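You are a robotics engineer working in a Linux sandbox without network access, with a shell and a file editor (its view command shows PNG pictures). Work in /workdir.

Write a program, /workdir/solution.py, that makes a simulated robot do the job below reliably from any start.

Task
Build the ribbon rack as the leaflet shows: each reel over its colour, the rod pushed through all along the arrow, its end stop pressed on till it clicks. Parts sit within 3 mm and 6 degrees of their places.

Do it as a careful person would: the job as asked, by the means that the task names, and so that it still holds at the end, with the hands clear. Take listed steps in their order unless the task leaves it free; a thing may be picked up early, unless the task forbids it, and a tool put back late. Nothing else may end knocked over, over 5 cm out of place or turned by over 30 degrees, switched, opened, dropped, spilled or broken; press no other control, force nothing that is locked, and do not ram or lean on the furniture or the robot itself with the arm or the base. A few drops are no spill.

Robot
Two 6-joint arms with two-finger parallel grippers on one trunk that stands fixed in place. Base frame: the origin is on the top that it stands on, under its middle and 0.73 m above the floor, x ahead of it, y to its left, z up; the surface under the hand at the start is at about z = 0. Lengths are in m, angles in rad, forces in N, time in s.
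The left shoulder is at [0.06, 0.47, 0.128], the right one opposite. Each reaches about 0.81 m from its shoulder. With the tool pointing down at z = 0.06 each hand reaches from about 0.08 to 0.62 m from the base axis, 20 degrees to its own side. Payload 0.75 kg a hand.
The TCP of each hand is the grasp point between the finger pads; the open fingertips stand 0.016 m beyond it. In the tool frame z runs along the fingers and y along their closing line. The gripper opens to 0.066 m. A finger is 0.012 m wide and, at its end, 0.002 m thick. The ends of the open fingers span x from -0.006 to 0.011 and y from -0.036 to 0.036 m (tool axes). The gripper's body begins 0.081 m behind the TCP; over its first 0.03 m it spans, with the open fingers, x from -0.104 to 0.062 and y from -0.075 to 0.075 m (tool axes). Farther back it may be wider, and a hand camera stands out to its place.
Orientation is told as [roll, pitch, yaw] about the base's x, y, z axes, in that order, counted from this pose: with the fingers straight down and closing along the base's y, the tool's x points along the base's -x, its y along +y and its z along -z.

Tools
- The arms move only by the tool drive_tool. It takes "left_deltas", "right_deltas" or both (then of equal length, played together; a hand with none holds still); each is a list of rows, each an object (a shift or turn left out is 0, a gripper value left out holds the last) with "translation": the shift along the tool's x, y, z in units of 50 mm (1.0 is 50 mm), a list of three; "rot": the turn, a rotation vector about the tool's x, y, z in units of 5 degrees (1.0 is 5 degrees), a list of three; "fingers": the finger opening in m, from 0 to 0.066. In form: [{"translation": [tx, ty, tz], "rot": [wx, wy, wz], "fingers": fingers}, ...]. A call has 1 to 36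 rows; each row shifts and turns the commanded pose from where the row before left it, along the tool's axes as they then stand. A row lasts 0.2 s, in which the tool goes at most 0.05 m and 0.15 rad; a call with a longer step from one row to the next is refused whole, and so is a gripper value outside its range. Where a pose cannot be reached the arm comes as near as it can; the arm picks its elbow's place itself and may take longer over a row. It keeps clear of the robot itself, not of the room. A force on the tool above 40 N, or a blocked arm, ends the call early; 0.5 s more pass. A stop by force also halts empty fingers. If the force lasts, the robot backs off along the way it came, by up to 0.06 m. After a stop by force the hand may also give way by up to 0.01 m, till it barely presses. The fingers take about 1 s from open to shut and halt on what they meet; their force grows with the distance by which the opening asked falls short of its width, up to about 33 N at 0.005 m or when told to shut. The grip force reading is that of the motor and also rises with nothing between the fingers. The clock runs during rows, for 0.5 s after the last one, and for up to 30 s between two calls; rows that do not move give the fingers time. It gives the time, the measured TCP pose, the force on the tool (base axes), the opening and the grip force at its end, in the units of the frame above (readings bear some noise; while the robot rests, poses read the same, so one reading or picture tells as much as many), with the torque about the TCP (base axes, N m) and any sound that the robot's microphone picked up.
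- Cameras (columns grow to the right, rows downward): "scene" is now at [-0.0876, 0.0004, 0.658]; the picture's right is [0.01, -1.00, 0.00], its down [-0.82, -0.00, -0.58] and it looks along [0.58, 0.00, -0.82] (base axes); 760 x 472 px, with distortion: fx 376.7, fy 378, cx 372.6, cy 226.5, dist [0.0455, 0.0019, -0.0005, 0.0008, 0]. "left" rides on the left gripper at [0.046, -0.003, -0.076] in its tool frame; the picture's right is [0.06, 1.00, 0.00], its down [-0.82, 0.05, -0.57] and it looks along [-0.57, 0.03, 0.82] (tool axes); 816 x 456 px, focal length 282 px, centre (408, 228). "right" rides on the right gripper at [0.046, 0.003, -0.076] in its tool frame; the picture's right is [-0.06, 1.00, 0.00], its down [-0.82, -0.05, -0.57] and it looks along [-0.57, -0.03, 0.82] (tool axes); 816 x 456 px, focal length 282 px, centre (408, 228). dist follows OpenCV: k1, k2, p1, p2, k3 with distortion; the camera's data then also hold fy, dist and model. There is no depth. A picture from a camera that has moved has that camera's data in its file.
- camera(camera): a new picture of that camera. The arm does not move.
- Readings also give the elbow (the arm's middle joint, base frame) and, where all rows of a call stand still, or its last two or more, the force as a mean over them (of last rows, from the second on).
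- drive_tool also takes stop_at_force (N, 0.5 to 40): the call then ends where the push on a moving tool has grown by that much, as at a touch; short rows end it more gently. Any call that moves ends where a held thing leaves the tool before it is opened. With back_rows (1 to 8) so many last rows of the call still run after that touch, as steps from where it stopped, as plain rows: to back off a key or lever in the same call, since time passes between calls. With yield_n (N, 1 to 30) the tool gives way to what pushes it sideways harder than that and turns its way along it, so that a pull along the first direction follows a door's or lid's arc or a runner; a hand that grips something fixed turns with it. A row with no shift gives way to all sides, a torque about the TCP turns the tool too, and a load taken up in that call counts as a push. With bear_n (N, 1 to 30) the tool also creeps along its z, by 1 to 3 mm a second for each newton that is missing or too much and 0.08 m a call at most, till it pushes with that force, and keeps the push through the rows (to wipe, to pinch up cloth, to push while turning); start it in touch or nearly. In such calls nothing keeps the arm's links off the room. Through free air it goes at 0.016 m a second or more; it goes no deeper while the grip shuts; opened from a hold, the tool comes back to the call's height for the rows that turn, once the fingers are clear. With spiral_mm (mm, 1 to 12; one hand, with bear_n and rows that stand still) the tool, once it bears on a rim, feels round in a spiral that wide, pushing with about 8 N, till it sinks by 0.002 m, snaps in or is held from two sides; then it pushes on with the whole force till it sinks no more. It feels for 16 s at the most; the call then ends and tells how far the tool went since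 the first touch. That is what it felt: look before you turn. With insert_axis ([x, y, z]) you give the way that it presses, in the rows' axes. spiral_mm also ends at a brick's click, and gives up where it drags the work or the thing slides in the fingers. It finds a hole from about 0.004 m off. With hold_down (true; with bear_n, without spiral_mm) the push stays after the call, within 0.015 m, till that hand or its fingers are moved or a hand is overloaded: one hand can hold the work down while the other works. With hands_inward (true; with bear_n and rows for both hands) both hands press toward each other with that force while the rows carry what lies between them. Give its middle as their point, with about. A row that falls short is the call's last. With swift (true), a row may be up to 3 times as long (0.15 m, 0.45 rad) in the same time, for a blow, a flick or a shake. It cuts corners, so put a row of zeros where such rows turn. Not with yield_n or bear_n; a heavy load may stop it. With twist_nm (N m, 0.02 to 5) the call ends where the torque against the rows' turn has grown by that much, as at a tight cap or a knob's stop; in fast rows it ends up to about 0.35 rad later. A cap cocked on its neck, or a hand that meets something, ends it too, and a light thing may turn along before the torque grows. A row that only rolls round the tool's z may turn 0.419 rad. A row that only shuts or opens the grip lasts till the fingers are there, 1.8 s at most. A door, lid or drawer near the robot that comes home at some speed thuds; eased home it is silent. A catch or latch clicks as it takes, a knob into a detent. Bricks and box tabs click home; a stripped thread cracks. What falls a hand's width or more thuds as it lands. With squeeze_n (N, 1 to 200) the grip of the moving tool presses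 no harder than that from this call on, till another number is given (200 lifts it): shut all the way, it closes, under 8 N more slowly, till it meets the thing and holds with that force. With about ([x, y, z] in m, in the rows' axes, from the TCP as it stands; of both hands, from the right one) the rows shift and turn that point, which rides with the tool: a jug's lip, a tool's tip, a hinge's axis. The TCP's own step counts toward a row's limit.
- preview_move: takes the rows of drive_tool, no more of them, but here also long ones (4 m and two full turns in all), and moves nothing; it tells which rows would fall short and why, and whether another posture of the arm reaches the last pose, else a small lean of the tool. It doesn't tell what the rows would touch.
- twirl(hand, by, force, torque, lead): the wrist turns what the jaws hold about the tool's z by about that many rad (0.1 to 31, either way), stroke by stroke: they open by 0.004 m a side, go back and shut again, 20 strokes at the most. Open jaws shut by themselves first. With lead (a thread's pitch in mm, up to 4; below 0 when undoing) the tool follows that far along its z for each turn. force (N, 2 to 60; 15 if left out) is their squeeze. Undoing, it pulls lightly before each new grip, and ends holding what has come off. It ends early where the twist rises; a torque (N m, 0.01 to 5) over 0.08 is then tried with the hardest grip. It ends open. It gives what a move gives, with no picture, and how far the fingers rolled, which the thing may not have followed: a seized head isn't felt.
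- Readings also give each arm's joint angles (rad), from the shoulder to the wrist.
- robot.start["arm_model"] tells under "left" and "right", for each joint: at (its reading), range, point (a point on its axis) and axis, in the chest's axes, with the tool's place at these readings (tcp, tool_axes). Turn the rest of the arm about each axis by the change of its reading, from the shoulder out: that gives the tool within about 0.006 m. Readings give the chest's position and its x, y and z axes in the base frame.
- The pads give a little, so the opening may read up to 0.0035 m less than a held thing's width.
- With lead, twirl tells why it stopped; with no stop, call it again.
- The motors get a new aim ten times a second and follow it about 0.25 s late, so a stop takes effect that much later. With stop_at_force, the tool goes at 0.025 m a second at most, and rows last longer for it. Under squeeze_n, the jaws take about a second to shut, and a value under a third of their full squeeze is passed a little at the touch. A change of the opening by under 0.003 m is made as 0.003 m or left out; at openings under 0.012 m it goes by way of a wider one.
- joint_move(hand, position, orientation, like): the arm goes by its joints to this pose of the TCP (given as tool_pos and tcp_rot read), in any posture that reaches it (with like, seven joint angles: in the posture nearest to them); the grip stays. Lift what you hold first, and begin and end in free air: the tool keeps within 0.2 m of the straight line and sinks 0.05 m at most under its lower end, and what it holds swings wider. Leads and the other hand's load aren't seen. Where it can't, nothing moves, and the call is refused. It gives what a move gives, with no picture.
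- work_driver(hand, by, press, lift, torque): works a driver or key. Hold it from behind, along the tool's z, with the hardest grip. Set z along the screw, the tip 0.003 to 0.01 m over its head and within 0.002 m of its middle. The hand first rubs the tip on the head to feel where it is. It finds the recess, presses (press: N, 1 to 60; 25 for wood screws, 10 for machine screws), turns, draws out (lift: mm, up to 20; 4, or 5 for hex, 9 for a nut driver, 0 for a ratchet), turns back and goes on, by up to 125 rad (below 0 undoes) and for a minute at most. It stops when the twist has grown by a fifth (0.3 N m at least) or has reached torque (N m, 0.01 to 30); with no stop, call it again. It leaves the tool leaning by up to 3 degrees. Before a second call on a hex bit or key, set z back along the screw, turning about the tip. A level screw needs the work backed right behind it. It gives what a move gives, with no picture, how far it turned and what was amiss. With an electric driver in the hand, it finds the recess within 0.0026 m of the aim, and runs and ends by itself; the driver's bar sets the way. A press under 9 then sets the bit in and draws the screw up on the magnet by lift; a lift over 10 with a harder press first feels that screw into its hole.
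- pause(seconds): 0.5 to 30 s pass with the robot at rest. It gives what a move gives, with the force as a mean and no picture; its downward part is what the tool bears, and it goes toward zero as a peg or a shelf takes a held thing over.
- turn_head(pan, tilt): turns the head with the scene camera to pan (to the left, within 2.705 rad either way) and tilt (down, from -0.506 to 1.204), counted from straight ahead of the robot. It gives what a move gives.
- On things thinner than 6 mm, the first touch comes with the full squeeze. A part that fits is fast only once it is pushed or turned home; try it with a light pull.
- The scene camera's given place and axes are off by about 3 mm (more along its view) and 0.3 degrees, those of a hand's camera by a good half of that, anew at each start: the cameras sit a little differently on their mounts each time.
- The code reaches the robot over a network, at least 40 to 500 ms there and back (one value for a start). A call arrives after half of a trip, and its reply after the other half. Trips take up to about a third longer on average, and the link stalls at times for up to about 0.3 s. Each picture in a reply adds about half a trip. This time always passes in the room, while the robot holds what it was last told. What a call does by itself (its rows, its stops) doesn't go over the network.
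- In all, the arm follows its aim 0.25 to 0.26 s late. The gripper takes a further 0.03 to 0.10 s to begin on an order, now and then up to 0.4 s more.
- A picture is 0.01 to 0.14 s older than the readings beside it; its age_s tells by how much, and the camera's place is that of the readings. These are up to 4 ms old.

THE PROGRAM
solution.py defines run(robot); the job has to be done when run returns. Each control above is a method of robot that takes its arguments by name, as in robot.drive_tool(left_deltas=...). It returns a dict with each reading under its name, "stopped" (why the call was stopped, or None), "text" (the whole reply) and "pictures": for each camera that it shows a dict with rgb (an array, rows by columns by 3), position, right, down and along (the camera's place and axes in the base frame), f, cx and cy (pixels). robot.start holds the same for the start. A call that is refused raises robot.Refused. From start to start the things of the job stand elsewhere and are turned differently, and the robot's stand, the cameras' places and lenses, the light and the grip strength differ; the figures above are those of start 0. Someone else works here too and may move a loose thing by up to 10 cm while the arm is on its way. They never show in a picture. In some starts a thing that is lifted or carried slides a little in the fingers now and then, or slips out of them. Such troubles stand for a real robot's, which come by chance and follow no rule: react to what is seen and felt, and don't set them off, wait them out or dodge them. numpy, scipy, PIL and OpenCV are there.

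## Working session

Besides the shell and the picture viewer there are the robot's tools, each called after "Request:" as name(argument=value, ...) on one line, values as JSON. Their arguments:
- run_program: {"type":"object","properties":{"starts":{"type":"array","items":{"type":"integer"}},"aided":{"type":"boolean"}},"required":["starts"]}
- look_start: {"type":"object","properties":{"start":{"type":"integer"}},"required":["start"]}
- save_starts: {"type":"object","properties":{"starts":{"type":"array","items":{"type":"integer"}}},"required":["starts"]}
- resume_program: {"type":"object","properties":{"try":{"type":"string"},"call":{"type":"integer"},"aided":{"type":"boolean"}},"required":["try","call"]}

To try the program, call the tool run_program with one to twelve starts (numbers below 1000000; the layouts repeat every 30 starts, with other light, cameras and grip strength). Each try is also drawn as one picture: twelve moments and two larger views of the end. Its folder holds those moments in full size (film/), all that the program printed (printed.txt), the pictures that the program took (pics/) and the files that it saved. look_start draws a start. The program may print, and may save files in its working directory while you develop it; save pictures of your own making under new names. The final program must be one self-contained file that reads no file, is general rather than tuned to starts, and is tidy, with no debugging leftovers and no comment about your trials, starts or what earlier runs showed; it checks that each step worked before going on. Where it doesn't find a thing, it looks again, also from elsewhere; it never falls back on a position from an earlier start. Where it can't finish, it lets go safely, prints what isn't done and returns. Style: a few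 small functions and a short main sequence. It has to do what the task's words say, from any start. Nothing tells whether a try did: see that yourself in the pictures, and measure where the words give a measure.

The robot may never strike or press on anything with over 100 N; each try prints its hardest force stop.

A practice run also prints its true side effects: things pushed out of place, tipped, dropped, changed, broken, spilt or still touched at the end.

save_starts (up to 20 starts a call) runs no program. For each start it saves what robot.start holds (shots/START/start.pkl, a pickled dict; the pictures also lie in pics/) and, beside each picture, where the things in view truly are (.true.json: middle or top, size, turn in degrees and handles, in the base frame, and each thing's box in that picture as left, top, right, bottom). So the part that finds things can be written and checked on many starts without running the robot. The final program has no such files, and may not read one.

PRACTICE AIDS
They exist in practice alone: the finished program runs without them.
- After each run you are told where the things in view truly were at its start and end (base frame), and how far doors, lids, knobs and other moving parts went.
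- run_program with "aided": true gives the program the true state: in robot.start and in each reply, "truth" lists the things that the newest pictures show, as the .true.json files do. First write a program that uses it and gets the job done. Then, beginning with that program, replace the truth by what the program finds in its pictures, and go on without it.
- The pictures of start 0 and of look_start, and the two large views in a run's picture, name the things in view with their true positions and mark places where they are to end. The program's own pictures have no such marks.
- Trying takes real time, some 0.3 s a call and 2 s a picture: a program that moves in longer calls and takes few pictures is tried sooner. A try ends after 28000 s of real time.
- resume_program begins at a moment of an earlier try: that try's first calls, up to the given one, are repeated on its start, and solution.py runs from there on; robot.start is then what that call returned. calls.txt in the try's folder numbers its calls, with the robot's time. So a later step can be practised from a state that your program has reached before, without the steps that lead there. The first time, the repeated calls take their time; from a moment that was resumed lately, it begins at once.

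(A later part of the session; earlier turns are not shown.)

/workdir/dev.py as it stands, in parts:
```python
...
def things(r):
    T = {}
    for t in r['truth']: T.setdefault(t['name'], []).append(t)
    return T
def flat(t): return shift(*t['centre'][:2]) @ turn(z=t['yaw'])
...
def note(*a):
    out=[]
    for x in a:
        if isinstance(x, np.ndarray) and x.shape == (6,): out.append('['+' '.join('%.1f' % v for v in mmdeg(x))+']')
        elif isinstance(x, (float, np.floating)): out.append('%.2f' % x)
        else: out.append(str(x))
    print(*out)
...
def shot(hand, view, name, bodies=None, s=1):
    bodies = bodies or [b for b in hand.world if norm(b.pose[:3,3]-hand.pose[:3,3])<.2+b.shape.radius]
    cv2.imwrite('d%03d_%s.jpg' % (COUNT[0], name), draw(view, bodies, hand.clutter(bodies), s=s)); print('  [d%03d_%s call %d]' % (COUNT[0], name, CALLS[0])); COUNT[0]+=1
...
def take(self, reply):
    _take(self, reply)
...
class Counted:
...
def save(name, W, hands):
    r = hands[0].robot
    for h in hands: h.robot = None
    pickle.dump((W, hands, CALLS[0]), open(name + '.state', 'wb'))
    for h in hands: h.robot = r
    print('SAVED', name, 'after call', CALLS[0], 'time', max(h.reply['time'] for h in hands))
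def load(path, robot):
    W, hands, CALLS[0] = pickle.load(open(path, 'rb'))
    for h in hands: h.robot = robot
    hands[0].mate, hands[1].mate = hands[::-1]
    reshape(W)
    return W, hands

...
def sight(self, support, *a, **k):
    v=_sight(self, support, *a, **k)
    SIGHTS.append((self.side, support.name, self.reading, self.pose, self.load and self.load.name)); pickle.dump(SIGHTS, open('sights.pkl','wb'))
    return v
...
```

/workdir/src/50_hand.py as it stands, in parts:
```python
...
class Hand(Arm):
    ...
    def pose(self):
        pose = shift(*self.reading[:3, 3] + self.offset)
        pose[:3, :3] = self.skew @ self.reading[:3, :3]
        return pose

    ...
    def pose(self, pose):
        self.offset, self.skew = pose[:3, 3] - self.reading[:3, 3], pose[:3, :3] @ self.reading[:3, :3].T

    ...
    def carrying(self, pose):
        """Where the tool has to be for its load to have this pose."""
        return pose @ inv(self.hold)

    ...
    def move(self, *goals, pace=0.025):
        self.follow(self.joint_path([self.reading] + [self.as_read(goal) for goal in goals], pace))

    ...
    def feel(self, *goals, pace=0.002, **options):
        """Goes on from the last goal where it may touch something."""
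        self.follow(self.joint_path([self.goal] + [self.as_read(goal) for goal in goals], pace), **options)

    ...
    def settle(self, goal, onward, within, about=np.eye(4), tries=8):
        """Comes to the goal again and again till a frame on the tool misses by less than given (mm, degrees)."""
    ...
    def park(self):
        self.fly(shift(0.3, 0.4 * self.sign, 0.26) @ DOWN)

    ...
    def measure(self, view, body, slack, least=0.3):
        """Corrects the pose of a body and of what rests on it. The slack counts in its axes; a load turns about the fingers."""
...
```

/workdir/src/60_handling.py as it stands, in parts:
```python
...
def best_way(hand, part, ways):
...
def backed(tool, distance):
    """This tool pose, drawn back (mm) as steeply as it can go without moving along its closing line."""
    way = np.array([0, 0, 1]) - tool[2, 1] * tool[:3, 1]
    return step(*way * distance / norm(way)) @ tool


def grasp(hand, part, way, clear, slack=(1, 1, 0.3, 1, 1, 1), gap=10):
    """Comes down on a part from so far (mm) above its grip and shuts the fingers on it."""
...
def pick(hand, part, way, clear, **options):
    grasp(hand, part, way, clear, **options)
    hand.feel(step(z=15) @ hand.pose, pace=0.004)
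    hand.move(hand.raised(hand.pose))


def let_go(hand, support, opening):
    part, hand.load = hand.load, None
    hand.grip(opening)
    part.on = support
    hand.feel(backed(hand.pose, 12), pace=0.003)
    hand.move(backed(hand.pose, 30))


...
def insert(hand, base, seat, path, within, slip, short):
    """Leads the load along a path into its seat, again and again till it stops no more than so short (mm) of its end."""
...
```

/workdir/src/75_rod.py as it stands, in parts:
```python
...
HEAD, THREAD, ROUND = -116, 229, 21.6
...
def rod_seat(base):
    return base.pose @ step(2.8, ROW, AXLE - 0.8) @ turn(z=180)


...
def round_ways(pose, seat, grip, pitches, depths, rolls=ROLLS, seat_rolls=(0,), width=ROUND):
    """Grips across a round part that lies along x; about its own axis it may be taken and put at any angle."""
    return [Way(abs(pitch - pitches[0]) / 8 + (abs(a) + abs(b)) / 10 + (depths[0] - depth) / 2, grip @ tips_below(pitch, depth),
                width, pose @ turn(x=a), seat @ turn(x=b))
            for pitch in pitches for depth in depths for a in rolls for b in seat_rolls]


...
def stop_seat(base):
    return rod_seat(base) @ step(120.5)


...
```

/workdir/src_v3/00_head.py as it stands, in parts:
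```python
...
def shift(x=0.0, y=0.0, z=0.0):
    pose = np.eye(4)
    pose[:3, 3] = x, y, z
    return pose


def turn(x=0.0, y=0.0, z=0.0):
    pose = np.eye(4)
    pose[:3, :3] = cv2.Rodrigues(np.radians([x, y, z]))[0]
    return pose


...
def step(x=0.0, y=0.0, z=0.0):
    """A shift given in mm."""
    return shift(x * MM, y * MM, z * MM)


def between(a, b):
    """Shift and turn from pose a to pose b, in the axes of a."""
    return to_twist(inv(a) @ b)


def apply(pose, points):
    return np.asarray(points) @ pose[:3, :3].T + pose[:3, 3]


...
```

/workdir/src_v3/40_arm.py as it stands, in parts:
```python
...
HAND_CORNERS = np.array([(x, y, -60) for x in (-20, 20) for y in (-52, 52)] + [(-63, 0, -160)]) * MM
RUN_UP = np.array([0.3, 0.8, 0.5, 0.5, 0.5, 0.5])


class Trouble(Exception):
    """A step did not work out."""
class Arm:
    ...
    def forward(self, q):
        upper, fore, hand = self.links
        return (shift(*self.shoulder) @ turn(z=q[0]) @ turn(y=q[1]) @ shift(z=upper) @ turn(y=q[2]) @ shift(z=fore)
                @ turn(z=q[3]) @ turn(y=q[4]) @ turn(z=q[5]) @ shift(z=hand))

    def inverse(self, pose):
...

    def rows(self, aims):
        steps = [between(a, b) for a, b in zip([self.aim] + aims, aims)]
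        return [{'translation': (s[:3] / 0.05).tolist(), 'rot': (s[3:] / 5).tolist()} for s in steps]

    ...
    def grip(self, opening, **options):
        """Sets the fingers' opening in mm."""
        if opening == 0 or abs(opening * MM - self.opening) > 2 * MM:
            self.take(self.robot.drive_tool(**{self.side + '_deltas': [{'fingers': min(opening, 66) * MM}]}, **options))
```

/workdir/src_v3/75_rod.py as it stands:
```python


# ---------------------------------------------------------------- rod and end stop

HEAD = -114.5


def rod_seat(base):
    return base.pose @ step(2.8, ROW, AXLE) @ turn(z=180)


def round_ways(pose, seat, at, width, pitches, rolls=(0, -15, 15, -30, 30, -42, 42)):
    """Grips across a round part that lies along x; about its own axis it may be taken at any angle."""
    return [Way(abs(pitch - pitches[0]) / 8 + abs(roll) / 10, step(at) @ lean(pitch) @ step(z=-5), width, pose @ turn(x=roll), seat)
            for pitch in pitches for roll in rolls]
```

```bash
cd /workdir; cat src/70_steps.py src/75_rod.py; echo ------; cat dev.py; echo ------; cat solution.py; echo -----; cat full.py
```

```text
# ---------------------------------------------------------------- dividers and reels

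def slot(base, x):
    return base.pose @ step(x, ROW, DECK - 12)


def cradle(base, x):
    return base.pose @ step(x, ROW, DECK + 29.3)


def divider_ways(pose, seat):
    grips = [(abs(pitch - 20) / 10, step(z=36) @ turn(z=90) @ lean(pitch), 12) for pitch in range(-30, 41, 10)]
    grips += [(9, step(z=36) @ lean(pitch), 46) for pitch in (-25, -10, 10, 25)]
    return [Way(*grip, pose @ a, seat @ b) for grip in grips for a in FLIPS for b in FLIPS]


def reel_ways(pose, seat):
    in_tray = pose[2, 3] < (DECK + 20) * MM
    return [Way(abs(pitch - 18) / 10 + abs(roll) / 30, step(0, -3, 20.5) @ turn(z=90) @ lean(pitch) @ step(-8, 0, -16), 24,
                pose @ a @ turn(x=roll), seat @ b)
            for pitch in range(2, 43, 8) for roll in ((-30, -15, 0) if in_tray else (0,)) for a in FLIPS for b in FLIPS]


def move_divider(hand, part, base, seat):
    way = best_way(hand, part, divider_ways(part.pose, seat))
    pick(hand, part, way, 45, gap=12)
    path = [tilted(way.put_as, (6, 23, 0), offset, (-5 * k, 5 * k)) for *offset, k in
            ((-1, -3, 21, 1), (-1, -3, 9, 1), (1.5, 2, 7, 1), (1, 1.5, 4, 0.4), (0, 0, 1, 0))]
    insert(hand, base, way.put_as, path, (0.8, 1.5, 3.5, 1, 1, 0.8), (1, 0.5, 0.2, 1, 0.5, 0.5), 4.5)
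    let_go(hand, base, way.width + 12)
    check_seated(hand, part, way.put_as, (1, 0.3, 2, 1, 1, 1))


def move_reel(hand, part, base, seat):
    way = best_way(hand, part, reel_ways(part.pose, seat))
    pick(hand, part, way, 15)
    path = [way.put_as @ step(z=z) for z in (52, 3.5)]
    insert(hand, base, way.put_as, path, (0.7, 2, 3, 9, 1, 1), (1, 0.5, 0.5, 0.01, 0.5, 0.5), 6)
    let_go(hand, base, 32)
    check_seated(hand, part, way.put_as, (1, 0.3, 2, 0.01, 1, 1))


def deliver(hands, part, base, seat, free_seats, ways, move):
    """Brings a part to its seat with one hand or, where none reaches both, by way of a free seat."""
    def value(plan):
        return min(max(worth(hand, way) for way in ways(a, b)) for hand, a, b in plan) - 7 * len(plan)
    plans = [[(hand, part.pose, seat)] for hand in hands]
    first, second = sorted(hands, key=lambda hand: norm(hand.shoulder - part.pose[:3, 3]))
    plan = max(plans + [[(first, part.pose, via), (second, via, seat)] for via in free_seats], key=value)
    note('PLAN', part.name, [(hand.side, round(max(worth(hand, way) for way in ways(a, b))), round((inv(base.pose) @ b)[0, 3] * 1000)) for hand, a, b in plan])  # dev
    for hand, _, goal in plan:
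        make_way(hands, hand)
        move(hand, part, base, goal)


def make_way(hands, worker):
    for hand in hands:
        if hand is not worker and hand.pose[1, 3] * hand.sign < 0.3:
            hand.park()


def from_the_right(base, places):
    return sorted(places, key=lambda x: slot(base, x)[1, 3])


def set_dividers(hands, base, dividers):
    places = from_the_right(base, SLOTS)
    for index, (x, part) in enumerate(zip(places, dividers)):
        deliver(hands, part, base, slot(base, x), [slot(base, via) for via in places[index + 1:]], divider_ways, move_divider)


def set_reels(hands, base, reels):
    places = from_the_right(base, reels)
    for index, x in enumerate(places):
        deliver(hands, reels[x], base, cradle(base, x), [cradle(base, via) for via in places[index + 1:]], reel_ways, move_reel)


# ---------------------------------------------------------------- rod and end stop

HEAD, THREAD, ROUND = -116, 229, 21.6
ROLLS = 0, -15, 15, -30, 30, -42, 42


def rod_seat(base):
    return base.pose @ step(2.8, ROW, AXLE - 0.8) @ turn(z=180)


def threaded(base, depth, tip=0, head=6):
    """The rod with its tip so deep behind the first divider's face, and its two ends so much too high (mm)."""
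    return tilted(rod_seat(base), (125.5, 0, 0), (depth - THREAD, 0, tip), (0, np.degrees((head - tip) / 240)))


def tips_below(pitch, depth):
    """A leaning grip whose lowest fingertip corner reaches so far (mm) below the part's axis."""
    angle = np.radians(pitch)
    return lean(pitch) @ step(-2, 0, (depth - 6 * abs(np.sin(angle))) / np.cos(angle) - 15.7)


def round_ways(pose, seat, grip, pitches, depths, rolls=ROLLS, seat_rolls=(0,), width=ROUND):
    """Grips across a round part that lies along x; about its own axis it may be taken and put at any angle."""
    return [Way(abs(pitch - pitches[0]) / 8 + (abs(a) + abs(b)) / 10 + (depths[0] - depth) / 2, grip @ tips_below(pitch, depth),
                width, pose @ turn(x=a), seat @ turn(x=b))
            for pitch in pitches for depth in depths for a in rolls for b in seat_rolls]


def lookouts(hand, base):
    """Poses from which a hand sees the arrow's end of the rack: from right above the axle, and from the robot's side."""
    side = -np.sign(base.pose[0, 1])
    above = [base.pose @ step(x, ROW, 150) @ lean(pitch) for x in (20, -20, -60) for pitch in (20, 35)]
    beside = [base.pose @ step(x, ROW + 100 * side, 100) @ turn(z=-side * yaw) @ lean(pitch)
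              for x, yaw in ((60, 36), (20, 30), (-20, 26)) for pitch in (45, 35)]
    return [max(poses, key=lambda pose: min(hand.room(pose), ENOUGH_ROOM)) for poses in (above, beside)]


def aim_rod(hand, base, slack):
    """The other hand looks where the rod is: sideways and lengthways from above, then its height from the side."""
    mate, rod, fixed = hand.mate, hand.load, 0.01
    slacks = (7, slack, fixed, fixed, fixed, slack / 4), (fixed, fixed, slack, fixed, slack / 4, fixed)
    for lookout, free in zip(lookouts(mate, base), slacks):
        mate.fly(lookout)
        hand.take(mate.reply)
        view = mate.sight(base, FIRST_LOOK)
        seen = mate.measure(view, rod, free)
        shot(mate, view, 'rod', [rod])  # dev
        if not seen:
            raise Lost(f'the rod is not seen in the {hand.side} hand')
        hand.pose = hand.carrying(rod.pose)


def push_rod(hand, base, depth, low):
    """Pushes the rod on, its tip aimed so low (mm). The other hand's picture tells how far (mm) the rack went along."""
    hand.feel(hand.carrying(threaded(base, depth, -low, 6 - depth / 57)), pace=0.003)
    before = base.pose
    hand.mate.measure(hand.mate.picture(), base, (7, 2, 0.01, 0.01, 0.01, 1))
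    note(' PUSH', depth, between(before, base.pose), between(rod_seat(base), hand.load.pose), hand.force)  # dev
    return -between(before, base.pose)[0] / MM


def enter_rod(hand, base):
    for attempt in range(5):
        for slack in (12, 3):
            hand.move(hand.carrying(threaded(base, -45, slack - 3, slack + 3)), pace=0.008)
            aim_rod(hand, base, slack)
        start, onward = (hand.carrying(threaded(base, depth)) for depth in (-9, 0))
        hand.settle(start, onward, (3, 1, 1, 9, 0.6, 0.6), hand.hold @ step(125.5))
        if all(push_rod(hand, base, depth, low) < 2 for depth, low in ((4, 0), (12, 1))):
            return
    raise Trouble('the rod does not find the first hole')


def set_rod(hand, base, rod):
    pick(hand, rod, best_way(hand, rod, round_ways(rod.pose, threaded(base, 0), step(HEAD), (30, 20, 40), (12, 8))), 25)
    hand.fly(hand.carrying(threaded(base, -60, 30, 30)))
    enter_rod(hand, base)
    depth, jams = 12, 0
    while jams < 6 and depth < THREAD + 20:
        depth += 18 if depth < THREAD - 30 else 5
        if push_rod(hand, base, depth, 5 + jams) > 1.5:
            if depth > THREAD - 12:
                break
            depth, jams = depth - 25, jams + 1
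            push_rod(hand, base, depth, 5 + jams)
    else:
        raise Trouble('the rod does not go through')
    hand.feel(hand.carrying(threaded(base, depth - 4, 0, 0)))
    let_go(hand, base, 34)
    rod.pose = rod_seat(base)


def lay_in_groove(hand, base, stop):
    """Lays the end stop where the other hand can take it."""
    seats = [base.pose @ step(x, GROOVE, DECK + 10.7) @ turn(z=180) for x in (0, 30, -30, 60)]
    seat = max(seats, key=lambda seat: min(ENOUGH_ROOM, *(h.room(seat @ lean(20 * -h.sign)) for h in (hand, hand.mate))))
    way = best_way(hand, stop, round_ways(stop.pose, seat, step(), (10, 0, 20, -10, 30), (5.5,), (0,), (0, -15, 15)))
    pick(hand, stop, way, 20)
    path = [step(z=z) @ way.put_as for z in (12, 0)]
    insert(hand, base, way.put_as, path, (3, 1, 3, 9, 2, 2), (1, 0.2, 1, 0.01, 1, 0.5), 2)
    let_go(hand, base, 28)
    stop.pose = seat


def stop_seat(base):
    return rod_seat(base) @ step(120.5)


def press_stop(hand, base, rod, stop):
    mate = hand.mate
    hand.fly(hand.carrying(stop_seat(base) @ step(45, 0, 30)))
    hand.measure(hand.sight(base, FIRST_LOOK), stop, (1, 0.2, 1, 0.01, 1, 0.5))
    hand.move(hand.carrying(stop_seat(base) @ step(32, 0, 12)), pace=0.008)
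    view = hand.sight(base)
    hand.measure(view, stop, (1, 0.2, 1, 0.01, 1, 0.5))
    shot(hand, view, 'before')  # dev
------
import glob, pickle, time, json, sys
for _f in sorted(glob.glob('/workdir/src/*.py')):
    exec(compile(open(_f).read(), _f, 'exec'), globals())
np.set_printoptions(precision=3, suppress=True, linewidth=170)
from mont import mont
def things(r):
    T = {}
    for t in r['truth']: T.setdefault(t['name'], []).append(t)
    return T
def flat(t): return shift(*t['centre'][:2]) @ turn(z=t['yaw'])
def tool_of(r, h):
    P = shift(*r[h+'_tool_pos']); P[:3,:3] = Rotation.from_euler('xyz', r[h+'_tcp_rot']).as_matrix() @ np.diag([-1.,1,-1]); return P
def mmdeg(t): return np.r_[t[:3]*1000, t[3:]].round(2)
def draw(view, bodies, others=(), s=1, spacing=3, raw=None):
    a = cv2.resize(np.uint8(view.rgb if raw is None else raw)[..., ::-1], None, fx=s, fy=s, interpolation=cv2.INTER_CUBIC)
    o = Outline(view, list(bodies), list(others), spacing); m = o.matches(view)
    for p, k in zip(view.project(o.points)[0], m):
        cv2.circle(a, tuple(np.int32(((p+.5)*s-.5)*16)), 10 if s > 1 else 6, (0, 255, 0) if k > .5 else (0, 255, 255) if k > .2 else (0, 0, 255), -1, cv2.LINE_AA, 4)
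    return a
def snap(robot, state, cam, name):
    c = robot.camera(camera=cam)
    pickle.dump({'pic': c['pictures'][cam], 'truth': c.get('truth'), 'r': {k: v for k, v in state.items() if k not in ('pictures',)}, 'cam': cam}, open('%s.pkl' % name, 'wb'))
    return c
def P(xyz, yaw=0, pitch=0, roll=0): return shift(*xyz) @ turn(z=yaw) @ turn(y=pitch) @ turn(x=roll) @ DOWN
def note(*a):
    out=[]
    for x in a:
        if isinstance(x, np.ndarray) and x.shape == (6,): out.append('['+' '.join('%.1f' % v for v in mmdeg(x))+']')
        elif isinstance(x, (float, np.floating)): out.append('%.2f' % x)
        else: out.append(str(x))
    print(*out)
COUNT=[0]
def shot(hand, view, name, bodies=None, s=1):
    bodies = bodies or [b for b in hand.world if norm(b.pose[:3,3]-hand.pose[:3,3])<.2+b.shape.radius]
    cv2.imwrite('d%03d_%s.jpg' % (COUNT[0], name), draw(view, bodies, hand.clutter(bodies), s=s)); print('  [d%03d_%s call %d]' % (COUNT[0], name, CALLS[0])); COUNT[0]+=1
def true_world(start):
    T = things(start); W = {}
    W['base'] = Body('base', BASE, flat(T['rack base'][0]))
    c = np.array([t['centre'] for t in T['divider']]); m = c.mean(0); d = c[-1]-c[0]; yaw = np.degrees(np.arctan2(d[1], d[0]))
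    W['divider tray'] = Body('divider tray', DIVIDER_TRAY, shift(*m[:2]) @ turn(z=yaw))
    for i in range(6): W['divider%d' % i] = Body('divider%d' % i, DIVIDER, W['divider tray'].pose @ shift((2.5-i)*.044, 0, .006))
    c = {k: np.array(T[k+' ribbon reel'][0]['centre']) for k in RIBBONS}; yaw = T['red ribbon reel'][0]['yaw']-90
    W['reel tray'] = Body('reel tray', REEL_TRAY, shift(*np.mean(list(c.values()), 0)[:2]) @ turn(z=yaw))
    for k in RIBBONS: W[k] = Body(k, REELS[k], shift(*c[k]) @ turn(z=yaw))
    t = T['reel rod'][0]; W['rod tray'] = Body('rod tray', ROD_TRAY, flat(t) @ turn(z=90)); W['rod'] = Body('rod', ROD, W['rod tray'].pose @ shift(z=.025))
    W['stop'] = Body('stop', STOP, W['rod tray'].pose @ shift(0, -.051, .016))
    W['bar'] = Body('bar', BAR, flat(T['guide bar'][0]))
    W['scale tray'] = Body('scale tray', SCALE_TRAY, flat(T['brass inch scale'][0])); W['scale'] = Body('scale', SCALE, W['scale tray'].pose @ shift(z=.004))
    for k, b in W.items():
        if k.startswith('divider'): b.on = W['divider tray']
        if k in RIBBONS: b.on = W['reel tray']
        if k in ('rod', 'stop'): b.on = W['rod tray']
        if k == 'scale': b.on = W['scale tray']
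    return W
LOG=[]
_take=Arm.take
def take(self, reply):
    _take(self, reply)
_play=Arm.play_out
def play_out(self, aims, **o):
    try: _play(self, aims, **o)
    finally:
        LOG.append(dict(side=self.side, t=self.reply['time'], aim=self.inverse(aims[-1]), q=self.joints, f=self.force, m=np.array(self.reply[self.side+'_torque']), n=len(aims)))
        if len(LOG) % 10 == 0: pickle.dump(LOG, open('log.pkl', 'wb'))
Arm.play_out=play_out
def truth_of(robot, name, near, cam='scene'):
    T = things(robot.camera(camera=cam)).get(name, [])
    return min(T, key=lambda t: norm(np.array(t['centre'])-near)) if T else None

CALLS=[0]
class Counted:
    def __init__(self, robot): self.r = robot; self.start = robot.start; self.Refused = robot.Refused
    def __getattr__(self, name):
        f = getattr(self.r, name)
        def g(**k):
            CALLS[0] += 1
            return f(**k)
        return g
def begin(robot):
    W = true_world(robot.start); world = list(W.values())
    hands = [Hand(robot, side, world) for side in ('left', 'right')]
    hands[0].mate, hands[1].mate = hands[::-1]
    for a in hands:
        p = [.3, .4*a.sign, .26]
        a.take(robot.joint_move(hand=a.side, position=p, orientation=[0, 0, 0])); a.aim = P(p)
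        a.calibrate()
    return W, hands
def save(name, W, hands):
    r = hands[0].robot
    for h in hands: h.robot = None
    pickle.dump((W, hands, CALLS[0]), open(name + '.state', 'wb'))
    for h in hands: h.robot = r
    print('SAVED', name, 'after call', CALLS[0], 'time', max(h.reply['time'] for h in hands))
def load(path, robot):
    W, hands, CALLS[0] = pickle.load(open(path, 'rb'))
    for h in hands: h.robot = robot
    hands[0].mate, hands[1].mate = hands[::-1]
    reshape(W)
    return W, hands

SIGHTS=[]
_sight=Hand.sight
def sight(self, support, *a, **k):
    v=_sight(self, support, *a, **k)
    SIGHTS.append((self.side, support.name, self.reading, self.pose, self.load and self.load.name)); pickle.dump(SIGHTS, open('sights.pkl','wb'))
    return v
Hand.sight=sight
def keep(hand, view, name):
    r=hand.robot; hand.robot=hand.mate.robot=None; sl=view.slopes; view.slopes=None; rgb=view.rgb; view.rgb=np.float16(rgb)
    pickle.dump((hand, view), open(name+'.view','wb')); hand.robot=hand.mate.robot=r; view.slopes=sl; view.rgb=rgb
def reshape(W):
    for k, b in W.items():
        b.shape = DIVIDER if k[:-1] == 'divider' else REELS[k] if k in REELS else globals()[k.upper().replace(' ', '_')]
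def true_in(robot, name, frame, cam):
    T = things(robot.camera(camera=cam)); t = T.get(name, [None])[0]
    if t: return (apply(inv(frame), t['centre'])*1000).round(1).tolist(), t.get('yaw'), t.get('tilt'), t.get('foot_top_z'), T.get('rack base', [{}])[0].get('centre')
------
import sys; sys.path.insert(0,'/workdir')
from dev import *
K = np.array([1.25, 5, 5.2, 1.05, 1.4, .5])
def jac(h, q):
    P0 = h.forward(q); J = []
    for i in range(6):
        P1 = h.forward(q+np.eye(6)[i]*.01); J.append(np.r_[P1[:3,3]-P0[:3,3], Rotation.from_matrix(P1[:3,:3]@P0[:3,:3].T).as_rotvec()]/np.radians(.01))
    return np.array(J)
def run(robot):
    robot = Counted(robot); t0 = time.time()
    W, hands = load('/workdir/runs/034_start19/before.state', robot); base = W['base']; L, R = hands; rod = W['rod']; stop = W['stop']
    seat = stop_seat(base)
    def tell(n):
        note(n, between(seat, stop.pose), between(rod_seat(base), R.pose @ R.hold), L.force @ base.pose[:3,:3], R.force @ base.pose[:3,:3], L.reply.get('heard'))
        for h in hands:
            w = np.r_[h.reply.get(h.side+'_mean force', h.force), h.reply[h.side+'_torque']]
            print('       ', h.side, 'dq', (h.inverse(h.aim)-h.joints).round(2), 'tau', -(jac(h, h.joints) @ w).round(2))
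    L.settle(L.carrying(seat @ step(22)), L.carrying(seat), (3, 1, 1, 9, 1.5, 1.5), L.hold); R.take(L.reply); tell('settled')
    L.feel(L.carrying(seat @ step(6))); R.take(L.reply); tell('on')
    for levels, n in (((6, 12, 18, 22, 26, 30, 34), 4), ((30,), 3), ((38,), 3)):
      q0 = {h: h.inverse(h.aim) for h in hands}
      for F in levels:
        rows = {}
        for h, s in ((L, 1), (R, -1)):
            qa = q0[h] + jac(h, h.joints)[:, :3] @ (s * F * base.pose[:3, 0]) / K
            aims = [h.forward(q) for q in np.linspace(h.inverse(h.aim), qa, n + 1)[1:]]
            rows[h.side + '_deltas'] = h.rows(aims) + [{}] * 2; h.aim = aims[-1]
            print('   offset', h.side, (norm(h.aim[:3,3]-h.reading[:3,3])*1000).round())
        r = robot.drive_tool(**rows); L.take(r); R.take(r); tell(F)
        if r['stopped']:
            print(r['stopped']); L.aim = L.reading; R.aim = R.reading; break
      else: break
    T = things(robot.camera(camera='scene'))
    for k in ('black end stop', 'reel rod', 'rack base'):
        if k in T: print('     ', k, (apply(inv(base.pose), T[k][0]['centre'])*1000).round(1), T[k][0]['yaw'], T[k][0].get('tilt'))
-----
import sys; sys.path.insert(0,'/workdir')
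from dev import *
def run(robot):
    robot = Counted(robot); t0 = time.time()
    W, hands = begin(robot); base = W['base']
    robot.camera(camera='scene')
    try:
        set_dividers(hands, base, [W['divider%d' % i] for i in range(6)])
        save('dividers', W, hands)
        set_reels(hands, base, {x: W[c] for c, x in CRADLES.items()})
        for h in hands: h.park()
        save('reels', W, hands)
    except Trouble as e: print('TROUBLE', e)
    print('real', time.time()-t0)
```

```bash
cd /workdir; ls start0/pics shots/19 shots/19/pics runs | head -100; cat shots/19/pics/000_scene.true.json | head -c 5000; cat mont.py; cat t12.py
```

```text
runs:
003_start12
004_start0
005_start13
006_start25
007_start25
008_start25
009_start25
010_start25
011_start25
012_start25
013_start25
014_start25
015_start25
016_start25
017_start25
018_start25
019_start25
020_start0
021_start0
022_start0
023_start0
024_start0
025_start10
025_start19
025_start29
026_start19
027_start19
028_start19
029_start19
030_start19
031_start19
032_start19
033_start19
034_start19
035_start19
036_start19
037_start19

shots/19:
pics
start.pkl

shots/19/pics:
000_left.json
000_left.png
000_left.true.json
000_right.json
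000_right.png
000_right.true.json
000_scene.json
000_scene.png
000_scene.true.json

start0/pics:
000_left.json
000_left.png
000_right.json
000_right.png
000_scene.json
000_scene.png
{"time_s": 0.0, "things": [{"name": "rack base", "centre": [0.394, -0.017, 0.021], "size": [0.28, 0.116, 0.042], "yaw": -97.0, "tilt": 0, "foot_top_z": [0.0, 0.042], "box": [315, 152, 457, 219]}, {"name": "divider", "centre": [0.131, 0.359, 0.037], "size": [0.012, 0.046, 0.061], "yaw": -63.0, "tilt": 0, "foot_top_z": [0.006, 0.067], "box": [150, 279, 177, 315]}, {"name": "divider", "centre": [0.151, 0.32, 0.037], "size": [0.012, 0.046, 0.061], "yaw": -63.0, "tilt": 0, "foot_top_z": [0.006, 0.067], "box": [178, 269, 203, 304]}, {"name": "divider", "centre": [0.171, 0.281, 0.037], "size": [0.012, 0.046, 0.061], "yaw": -63.0, "tilt": 0, "foot_top_z": [0.006, 0.067], "box": [205, 259, 228, 293]}, {"name": "divider", "centre": [0.191, 0.242, 0.037], "size": [0.012, 0.046, 0.061], "yaw": -63.0, "tilt": 0, "foot_top_z": [0.006, 0.067], "box": [231, 249, 253, 282]}, {"name": "divider", "centre": [0.211, 0.203, 0.037], "size": [0.012, 0.046, 0.061], "yaw": -63.0, "tilt": 0, "foot_top_z": [0.006, 0.067], "box": [255, 239, 276, 273]}, {"name": "divider", "centre": [0.232, 0.164, 0.037], "size": [0.012, 0.046, 0.061], "yaw": -63.0, "tilt": 0, "foot_top_z": [0.006, 0.067], "box": [280, 230, 299, 263]}, {"name": "red ribbon reel", "centre": [0.382, 0.307, 0.034], "size": [0.058, 0.058, 0.024], "yaw": -9.0, "tilt": 90, "foot_top_z": [0.005, 0.063], "box": [216, 164, 241, 194]}, {"name": "yellow ribbon reel", "centre": [0.409, 0.47, 0.034], "size": [0.058, 0.058, 0.024], "yaw": -9.0, "tilt": 90, "foot_top_z": [0.005, 0.063], "box": [135, 151, 165, 182]}, {"name": "green ribbon reel", "centre": [0.373, 0.253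, 0.034], "size": [0.058, 0.058, 0.024], "yaw": -9.0, "tilt": 90, "foot_top_z": [0.005, 0.063], "box": [242, 168, 266, 199]}, {"name": "blue ribbon reel", "centre": [0.391, 0.361, 0.034], "size": [0.058, 0.058, 0.024], "yaw": -9.0, "tilt": 90, "foot_top_z": [0.005, 0.063], "box": [189, 159, 216, 190]}, {"name": "purple ribbon reel", "centre": [0.4, 0.416, 0.034], "size": [0.058, 0.058, 0.024], "yaw": -9.0, "tilt": 90, "foot_top_z": [0.005, 0.063], "box": [162, 156, 191, 186]}, {"name": "reel rod", "centre": [0.177, -0.313, 0.025], "size": [0.022, 0.022, 0.251], "yaw": 16.0, "tilt": 90, "foot_top_z": [0.012, 0.038], "box": [489, 261, 628, 303]}, {"name": "guide bar", "centre": [0.38, -0.305, 0.005], "size": [0.25, 0.014, 0.01], "yaw": -62.0, "tilt": 0, "foot_top_z": [0.0, 0.01], "box": [473, 170, 578, 221]}, {"name": "brass inch scale", "centre": [0.247, -0.038, 0.019], "size": [0.203, 0.003, 0.03], "yaw": -69.0, "tilt": 0, "foot_top_z": [0.004, 0.034], "box": [346, 226, 449, 266]}, {"name": "black end stop", "centre": [0.225, -0.298, 0.016], "size": [0.022, 0.022, 0.022], "yaw": -164.0, "tilt": 90, "foot_top_z": [0.004, 0.028], "box": [532, 253, 550, 267]}]}import sys, cv2, pickle, numpy as np
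def load(f):
    if f.endswith('.pkl'):
        d = pickle.load(open(f,'rb')); a = d['pic']['rgb'][..., ::-1]; cam = d.get('cam')
    else:
        a = cv2.imread(f); cam = 'scene' if 'scene' in f else 'h'
    return a
def mont(files, cols=2, scale=1.0, out='v/a.png', crop=None, rot=False):
    ims = []
    for f in files:
        a = load(f) if isinstance(f, str) else f
        if crop: a = a[crop[1]:crop[3], crop[0]:crop[2]]
        if rot: a = cv2.rotate(a, cv2.ROTATE_180)
        a = cv2.resize(a, None, fx=scale, fy=scale, interpolation=cv2.INTER_CUBIC if scale > 1 else cv2.INTER_AREA)
        if isinstance(f, str): cv2.putText(a, f.split('/')[-1][:-4], (3, 14), 0, 0.5, (0, 255, 255), 1)
        ims.append(a)
    H = max(a.shape[0] for a in ims); W = max(a.shape[1] for a in ims)
    R = -(-len(ims)//cols)
    m = np.zeros((R*H, cols*W, 3), np.uint8)
    for i, a in enumerate(ims):
        m[i//cols*H:i//cols*H+a.shape[0], i%cols*W:i%cols*W+a.shape[1]] = a
    cv2.imwrite(out, m)
if __name__ == '__main__':
    import argparse
    p = argparse.ArgumentParser(); p.add_argument('files', nargs='+'); p.add_argument('-c', type=int, default=2); p.add_argument('-s', type=float, default=1); p.add_argument('-o', default='v/a.png'); p.add_argument('-k', type=int, nargs=4); p.add_argument('-r', action='store_true')
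    a = p.parse_args(); mont(a.files, a.c, a.s, a.o, a.k, a.r)
from dev import *
class Rb: pass
def truth(s):
    tr=json.load(open(glob.glob(f'shots/{s}/pics/*scene.true.json')[0]))
    return tr if isinstance(tr,list) else tr.get('things',tr)
if __name__=='__main__':
  for s in range(30):
    st=pickle.load(open(f'shots/{s}/start.pkl','rb')); rb=Rb(); rb.start=st
    T=things({'truth':truth(s)}); base=flat(T['rack base'][0]); rev=heading(base)>0
    if rev: base=base@turn(z=180)
    out=[]
    for side,yaw in (('left',0),('right',180)):
        A=Arm(rb,side); row=[]
        for x in (-100,-60,-20,20,60,100):
            seat=base@shift(x*MM,(-1 if rev else 1)*ROW*MM,0.002)
            best=[min(A.room(seat@shift(z=h)@shift(z=.03)@turn(z=yaw)@turn(y=p)@DOWN) for h in (0,.075)) for p in (0,-15,-30)]
            row.append('/'.join('%d'%max(b,0) for b in best))
        out.append(' '.join('%8s'%r for r in row))
    A=Arm(rb,'left'); D=sorted(T['divider'],key=lambda t:-t['centre'][1]); d=flat(D[0]); 
    if abs(heading(d)+90)>90: d=d@turn(z=180)
    pk='/'.join('%d'%min(A.room(d@shift(z=h+.036)@turn(y=p)@DOWN) for h in (0,.075)) for p in (0,-15,-30))
    print('%2d'%s, '%4d'%heading(base), out[0][:45], '|', out[1][9:36], '|', len(D), d[:2,3].round(2), '%d'%heading(d), pk)
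```

View /workdir/start0/pics/000_scene.png

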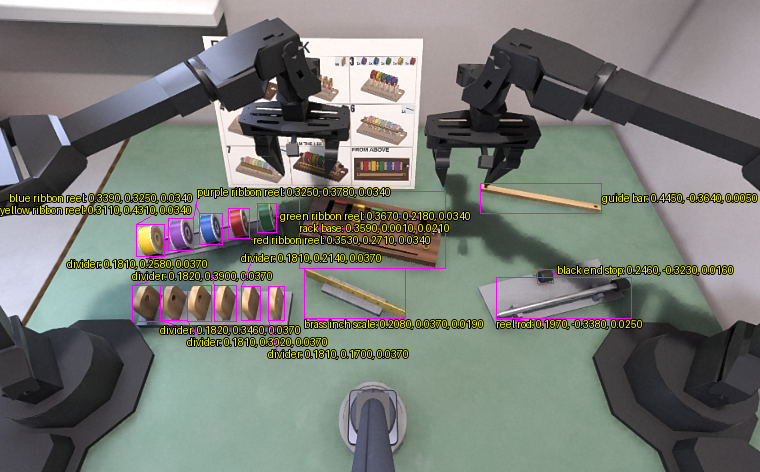

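```bash
cd /workdir; cat runs/037_start19/printed.txt; cat runs/036_start19/printed.txt | head -50; tail -5 runs/037_start19/calls.txt; cat runs/034_start19/printed.txt | tail -50
```

```text
   settle 0 [-0.7 -0.4 -1.4 0.1 -0.0 -0.2]
   settle 1 [0.4 -0.9 -0.2 -0.0 -0.0 -0.1]
settled [22.4 -0.9 -0.2 -0.0 -0.0 -0.1] [2.0 0.8 0.2 0.0 -0.1 -0.2] [-4.968 -7.613  0.999] [ 1.259 -0.46   3.7  ] None
        left dq [-0.22 -0.49 -0.91  0.25 -0.18 -0.71] tau [ 0.35 -0.27 -2.68 -0.3  -1.8   0.04]
        right dq [ 0.3   0.11 -1.18 -0.5   0.75  0.67] tau [ 0.11  1.62  0.75 -0.04 -0.13  0.08]
on [7.6 -1.0 0.2 -0.1 -0.1 0.0] [2.0 0.9 0.2 0.0 -0.1 -0.1] [-5.221 -8.045  1.699] [0.328 0.642 4.4  ] None
        left dq [-0.34 -0.38 -1.    0.05 -0.16 -0.64] tau [ 0.47  0.08 -2.56 -0.2  -1.87  0.06]
        right dq [ 0.31  0.09 -1.16 -0.5   0.71  0.73] tau [ 0.26  1.97  1.38 -0.15  0.11  0.04]
   offset left 25.0
   offset right 18.0
6 [1.8 0.3 0.2 -0.5 0.3 -0.0] [2.3 1.5 0.2 -0.1 -0.1 0.1] [-4.099  0.639  0.399] [ 9.108 -3.086  5.202] None
        left dq [-1.65 -0.54 -1.15 -0.34  0.41 -0.59] tau [-1.89  0.19 -0.34 -0.45 -0.01  0.06]
        right dq [ 1.71  0.03 -1.38  0.16  0.49  0.95] tau [ 1.47  1.74 -1.16  0.7  -0.94  0.07]
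   offset left 38.0
   offset right 30.0
12 [1.5 0.2 0.1 -0.6 0.3 -0.2] [2.3 1.5 0.3 -0.1 -0.1 0.1] [-13.234  -2.217   1.496] [16.948 -2.995  4.704] None
        left dq [-3.59 -0.62 -1.3  -0.98  0.29 -0.85] tau [-4.19  0.21 -1.87 -1.55 -0.77 -0.04]
        right dq [ 3.16 -0.01 -1.62  0.81  0.26  0.94] tau [ 3.53  1.23 -2.71  1.25 -1.23 -0.05]
   offset left 57.0
   offset right 43.0
18 [1.2 0.6 -0.1 -0.3 0.2 0.1] [2.3 0.6 0.5 0.1 -0.1 -0.3] [-15.199   4.403   1.596] [22.212 -5.01   2.306] None
        left dq [-5.44 -0.69 -1.43 -1.92  0.11 -0.29] tau [-7.09  0.17 -1.17 -2.03 -0.09  0.03]
        right dq [ 4.6  -0.03 -1.9   1.44  0.1   0.41] tau [ 5.03  0.04 -5.05  2.05 -1.78 -0.03]
   offset left 69.0
   offset right 52.0
22 [0.6 0.7 0.5 -0.2 0.3 -0.1] [3.1 1.1 0.9 0.3 -0.1 -0.2] [-24.534  -8.139  -1.507] [26.845 -6.795  1.607] snap
        left dq [-6.74 -0.76 -1.39 -2.27 -0.25 -0.45] tau [-7.79 -1.14 -5.35 -3.09 -1.83  0.01]
        right dq [ 5.56 -0.2  -1.76  1.83 -0.45  0.35] tau [ 5.84 -0.8  -7.09  2.67 -2.5  -0.07]
   offset left 81.0
   offset right 60.0
26 [1.1 1.2 0.8 -0.6 0.3 -0.1] [5.5 1.3 1.2 0.0 -0.4 -0.1] [-0.164 -0.321 -0.7  ] [-0.519  0.142 -0.   ] None
        left dq [-7.98 -0.53 -1.87 -2.88  0.   -0.53] tau [ 0.14 -0.69 -0.64 -0.2  -0.37  0.  ]
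        right dq [ 6.27 -0.34 -1.9   2.   -0.08  0.63] tau [-0.06  0.13  0.25 -0.21  0.1  -0.05]
stopped in row 5 (left hand): the arm was blocked; the commanded pose is now the measured one
   offset left 96.0
   offset right 66.0
30 [-2.0 1.3 1.1 -0.8 0.5 -0.2] [8.2 1.6 2.7 -0.3 -0.8 -0.1] [-2.58  -4.724 -0.501] [-1.428  1.045 -1.3  ] None
        left dq [-9.4  -0.3  -0.75 -3.56 -0.43 -0.03] tau [-9.99  0.2  -3.21 -3.07 -0.84  0.06]
        right dq [ 6.96 -0.27 -1.23  2.8  -0.56  0.25] tau [ 8.33  0.   -4.48  2.59 -0.95 -0.04]
stopped in row 5 (left hand): the arm was blocked; the commanded pose is now the measured one
   offset left 121.0
   offset right 84.0
38 [-3.9 0.7 1.7 -1.0 1.1 0.1] [8.9 0.5 3.2 -0.5 -0.9 -0.4] [-4.321 -6.231  0.599] [ 0.017 -1.91  -1.5  ] None
        left dq [-12.23  -0.24  -1.26  -4.01  -0.45  -0.31] tau [-12.73  -0.17  -1.07  -3.34   1.12   0.06]
        right dq [ 9.06 -0.27 -1.62  3.95 -0.99 -0.27] tau [10.13 -1.23 -6.78  3.43 -1.25 -0.07]
stopped in row 5 (left hand): the arm was blocked; the commanded pose is now the measured one
      black end stop [-115.8   17.4   57. ] 173.0 90
      reel rod [ 6.  17.2 57. ] 174.0 90
      rack base [-2.1  0.2 21. ] -97.0 0
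   settle 0 [-0.8 -0.6 -0.7 0.1 -0.1 -0.1]
settled [21.2 -0.6 -0.7 0.1 -0.1 -0.1] [2.0 0.8 0.2 0.0 -0.1 -0.2] [-3.029 -6.083  1.699] [ 0.629 -0.23   4.2  ] None
        left dq [-0.08 -0.39 -0.93  0.12 -0.14 -0.28] tau [ 0.75  0.12 -1.85 -0.12 -1.54  0.01]
        right dq [ 0.3   0.11 -1.18 -0.5   0.75  0.67] tau [ 0.01  1.92  1.13 -0.14 -0.02  0.09]
on [7.6 -2.1 -0.1 -0.2 -0.1 -0.1] [2.0 0.6 0.2 0.1 -0.1 -0.2] [ -7.443 -10.614   1.398] [ 1.236 -0.261  4.7  ] None
        left dq [-0.35 -0.44 -0.82  0.03 -0.18 -0.66] tau [ 0.22  0.1  -3.28 -0.45 -2.02  0.01]
        right dq [ 0.32  0.06 -1.14 -0.53  0.69  0.62] tau [ 0.33  2.26  1.29 -0.23  0.12  0.  ]
4 [2.8 0.2 -0.7 0.6 1.4 0.6] [3.0 -0.1 2.3 0.4 -1.1 -0.6] [-6.153  0.102  4.998] [7.1   3.026 8.302] None
        left dq [-2.11 -0.17 -0.6  -0.71  0.28 -0.55] tau [-2.9   3.17  1.86 -0.5   0.62 -0.08]
        right dq [ 1.84 -0.01 -0.6   0.86  0.05  1.09] tau [ 2.58  3.31  1.44  0.58 -0.05  0.25]
8 [2.2 -0.1 -0.7 1.5 2.4 1.5] [3.4 -2.9 4.4 1.3 -2.0 -1.7] [-15.097  -0.014   3.896] [18.063 -3.068  6.805] None
        left dq [-4.65 -0.33 -0.93 -2.11  0.08 -0.79] tau [-5.8   1.46 -1.13 -2.08 -0.35 -0.24]
        right dq [ 3.79 -0.09 -1.14  1.61 -0.08  1.31] tau [ 4.54  2.91 -1.62  1.73 -0.85  0.32]
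12 [-2.7 0.9 0.3 2.4 4.2 2.2] [5.3 -4.4 6.3 2.4 -2.9 -3.0] [-19.173   3.948   3.195] [24.076 -1.073  5.906] snap
        left dq [-6.9  -0.6  -1.14 -2.6  -0.07 -1.5 ] tau [-8.9   1.04 -1.24 -2.98 -0.   -0.3 ]
        right dq [ 5.45 -0.18 -1.67  2.4  -0.11  1.16] tau [ 6.51  0.63 -4.17  2.57 -1.39  0.26]
16 [-3.2 1.9 0.9 2.6 4.7 2.4] [7.2 -5.1 7.8 2.6 -3.5 -3.2] [-2.421 -2.592 -1.101] [-0.4   0.86 -0.9 ] None
        left dq [-9.15 -0.46 -1.67 -4.75 -0.16 -1.89] tau [-0.03 -1.   -1.61 -0.38 -0.8   0.02]
        right dq [ 7.07 -0.4  -1.78  4.   -0.32  1.57] tau [ 0.14 -0.27  0.11 -0.03  0.16  0.05]
stopped in row 4 (left hand): the arm was blocked; the commanded pose is now the measured one
      black end stop [-116.7   16.3   57. ] 165.0 92
      reel rod [ 5.1 16.1 57. ] 175.0 90
      rack base [-1.1  0.3 21. ] -97.0 0
598 969.3 s drive_tool
599 970.9 s drive_tool
600 972.4 s drive_tool
601 973.8 s drive_tool
602 973.9 s camera
 WAY right 16.00 0.00 0.00 21.60 [38.0, 2.0, 133.0, 14.0, 43.0, -78.0] [56.0, 48.0, 60.0, 5.0, 63.0, -29.0]
  sight right rod tray 0.75 266 [1.9 1.4 -0.6 -2.8 2.9 0.1]
  sight right rod tray 0.75 289 [-0.1 -0.2 -0.0 -0.2 0.0 0.2]
  measure right stop 0.76 97 [0.0 -0.1 -0.0 0.0 -0.4 -0.2]
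  [d000_pick call 538]
   settle 0 [0.8 1.4 2.6 0.1 -0.2 0.1]
  at part [-0.2 -0.6 -0.2 0.2 0.0 0.0]
  hold 20.90 [0.3 0.0 1.1 0.0 -0.1 0.0]
  sight right base 0.62 942 [4.5 -2.7 -1.0 -0.1 0.4 -0.4]
  measure right stop 0.82 77 [0.1 -0.1 -0.4 -0.0 -0.7 0.1]
  sight right base 0.64 779 [-0.2 0.0 -0.7 -0.3 0.2 0.2]
  measure right stop 0.79 78 [0.1 -0.0 -0.1 -0.0 -0.1 0.0]
  [d001_above call 548]
   settle 0 [-2.4 0.8 -2.3 -0.1 0.0 -0.2]
  sight right base 0.60 741 [0.0 0.1 -0.1 0.1 0.1 0.0]
  measure right stop 0.61 76 [-0.1 -0.0 0.1 0.0 0.1 -0.0]
  [d002_in call 551]
 INSERT stop 0 [-2.6 -0.5 -0.3 0.2 0.3 -0.2] [2.7 4.5 8.6]
([2.5, -48.6, 33.0], 173.0, 90, [0.02, 0.045], [0.396, -0.014, 0.021])
SAVED groove after call 556 time 898.7
 WAY left 16.00 0.00 0.90 21.60 [-52.0, 44.0, 72.0, -30.0, 46.0, 63.0] [-35.0, 39.0, 76.0, -33.0, 54.0, 78.0]
  sight left base 0.65 797 [7.5 7.0 3.4 -0.4 2.4 -2.2]
  sight left base 0.68 818 [0.3 -0.8 -0.0 -0.5 -0.1 0.4]
  measure left stop 0.53 75 [-2.6 0.5 0.0 -0.0 -0.0 -0.0]
  [d003_pick call 564]
   settle 0 [4.1 -2.8 1.7 0.2 0.1 0.3]
   settle 1 [2.5 -1.4 2.4 0.2 0.4 0.2]
   settle 2 [2.4 -1.4 1.4 0.1 0.3 -0.0]
  at part [0.3 1.2 -1.3 0.2 -0.3 -0.1]
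  hold 20.50 [0.8 -0.0 1.3 -0.0 -0.1 0.0]
 WAY right 16.00 0.00 0.00 21.60 [35.0, 29.0, 93.0, 34.0, 42.0, -71.0] [35.0, 29.0, 93.0, 34.0, 42.0, -71.0]
  sight right base 0.74 855 [-2.9 -0.7 1.1 0.3 -0.8 -0.3]
  sight right base 0.68 861 [0.7 -0.2 -0.3 0.2 -0.2 0.1]
  measure right rod 0.60 62 [1.6 -0.1 0.0 -0.0 0.0 0.0]
  [d004_pick call 581]
   settle 0 [3.6 0.5 1.6 0.1 -0.1 -0.2]
   settle 1 [3.2 1.1 1.5 -0.1 0.2 -0.2]
   settle 2 [1.0 0.6 0.1 -0.2 0.2 -0.2]
  at part [-1.1 0.3 -0.7 0.1 0.2 -0.1]
  hold 20.50 [0.6 0.0 1.0 0.0 -0.1 0.0]
  sight left base 0.72 402 [4.4 1.4 -0.9 0.2 1.3 -0.1]
  measure left stop 0.86 44 [-0.7 -0.1 0.2 -0.0 -0.1 -0.0]
  sight left base 0.70 328 [-0.1 -0.6 -0.1 -0.2 -0.2 0.1]
  measure left stop 0.88 44 [0.4 -0.0 0.2 -0.0 0.1 -0.0]
  [d005_before call 591]
SAVED before after call 591 time 954.5
95.57553219795227
```

```bash
cd /workdir; python3 - <<'E'
import re
p='src/40_arm.py'; s=open(p).read()
s=s.replace("RUN_UP = np.array([0.3, 0.8, 0.5, 0.5, 0.5, 0.5])\n","RUN_UP = np.array([0.3, 0.8, 0.5, 0.5, 0.5, 0.5])\nSTIFFNESS = np.array([1.25, 5, 5.2, 1.05, 1.4, 0.5])  # N m for each degree\n")
s=s.replace('''    def rows(self, aims):''','''    def strain(self, force):
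        """How far each joint has to be aimed ahead for the tool to push with this force."""
        q = self.joints
        shifts = np.array([(self.forward(q + nudge) - self.forward(q))[:3, 3] for nudge in 0.01 * np.eye(6)])
        return shifts @ force / np.radians(0.01) / STIFFNESS

    def rows(self, aims):''')
open(p,'w').write(s)
p='src/75_rod.py'; s=open(p).read()
i=s.index('def press_stop')
s=s[:i]+'''def press_together(hands, relaxed, force):
    """The first hand pushes with this force and the second against it. Tells whether something clicked."""
    rows = {}
    for hand, q, sign in zip(hands, relaxed, (1, -1)):
        aims = [hand.forward(a) for a in np.linspace(hand.inverse(hand.aim), q + hand.strain(sign * force), 5)[1:]]
        rows[hand.side + '_deltas'], hand.aim = hand.rows(aims) + [{}], aims[-1]
    reply = hands[0].robot.drive_tool(**rows)
    for hand in hands:
        hand.take(reply)
        hand.aim, hand.goal = hand.reading if reply['stopped'] else hand.aim, hand.reading
    note(' PRESS', norm(force), reply.get('heard'), reply['stopped'], hands[0].force, hands[1].force)  # dev
    return bool(reply.get('heard'))


def press_stop(hand, base, stop):
    """Leads the stop onto the tip and presses, harder and harder, against the hand at the head till it clicks."""
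    hands, seat, slip = (hand, hand.mate), stop_seat(base), (1, 0.2, 1, 0.01, 1, 0.5)
    hand.fly(hand.carrying(seat @ step(45, 0, 30)))
    hand.measure(hand.sight(base, FIRST_LOOK), stop, slip)
    for attempt in range(4):
        hand.move(hand.carrying(seat @ step(32, 0, 12)), pace=0.008)
        view = hand.sight(base)
        hand.measure(view, stop, slip)
        shot(hand, view, 'before')  # dev
        hand.settle(hand.carrying(seat @ step(22)), hand.carrying(seat), (3, 1, 1, 9, 1.5, 1.5), hand.hold)
        hand.feel(hand.carrying(seat @ step(6)))
        relaxed = [h.inverse(h.aim) for h in hands]
        for force in (6, 11, 16, 20, 24, 28, 33):
            clicked = press_together(hands, relaxed, -force * seat[:3, 0])
            note('   at', between(seat, stop.pose))  # dev
            if clicked or between(seat, stop.pose)[0] > 9 * MM:
                break
        press_together(hands, relaxed, np.zeros(3))
        if clicked:
            return
        hand.feel(hand.carrying(seat @ step(30)), pace=0.004)
    raise Trouble('the end stop does not click')


def centre_rod(hand, base, rod):
    """Shares out the rod's play between its two ends."""
    for attempt in range(4):
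        view = hand.sight(base)
        hand.measure(view, rod, (2, 0.1, 0.1, 0.01, 0.01, 0.01))
        miss = between(rod_seat(base), rod.pose)[0]
        note(' CENTRE', miss * 1000)  # dev
        if abs(miss) < 1.2 * MM:
            return
        hand.goal = shift(*-(2 + attempt) * miss * rod.pose[:3, 0]) @ hand.goal
        hand.feel(hand.pose)


def set_stop(hand, base, rod, stop):
    mate, seat = hand.mate, stop_seat(base)
    ways = round_ways(stop.pose, seat, turn(z=180), (30, 20, 40), (8,), (0, 15, -15))
    pick(hand, stop, best_way(hand, stop, ways), 20, slack=(3, 3, 0.3, 0.01, 0.5, 3))
    hand.fly(hand.carrying(seat @ step(70, 0, 60)))
    ways = round_ways(rod.pose, rod.pose, step(HEAD - 1), (30, 20, 40), (10,), (0,))
    grasp(mate, rod, best_way(mate, rod, ways), 25, slack=(2, 0.3, 0.3, 0.01, 0.1, 0.1))
    mate.load, rod.on = None, base
    press_stop(hand, base, stop)
    let_go(hand, base, 34)
    stop.pose = seat
'''
open(p,'w').write(s)
E
cat > solution.py <<'E'
import sys; sys.path.insert(0,'/workdir')
from dev import *
def run(robot):
    robot = Counted(robot); t0 = time.time()
    W, hands = load('/workdir/runs/034_start19/before.state', robot); base = W['base']; L, R = hands; rod = W['rod']; stop = W['stop']
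    def tell():
        T = things(robot.camera(camera='scene'))
        b = flat(T['rack base'][0])
        for k in ('black end stop', 'reel rod', 'rack base', 'divider'):
            for t in T.get(k, []): print('     ', k, (apply(inv(b), t['centre'])*1000).round(1), t['yaw'], t.get('tilt'))
    press_stop(L, base, stop)
    tell()
    let_go(L, base, 34); stop.pose = stop_seat(base); L.park()
    tell()
    view = R.sight(base); R.measure(view, rod, (2, .1, .1, .01, .01, .01)); note(between(rod_seat(base), rod.pose)); shot(R, view, 'head')
    R.grip(34); R.feel(backed(R.pose, 12), pace=0.003); R.move(backed(R.pose, 30)); R.park()
    tell()
    save('stop', W, hands)
E
```

```text
(no output)
```

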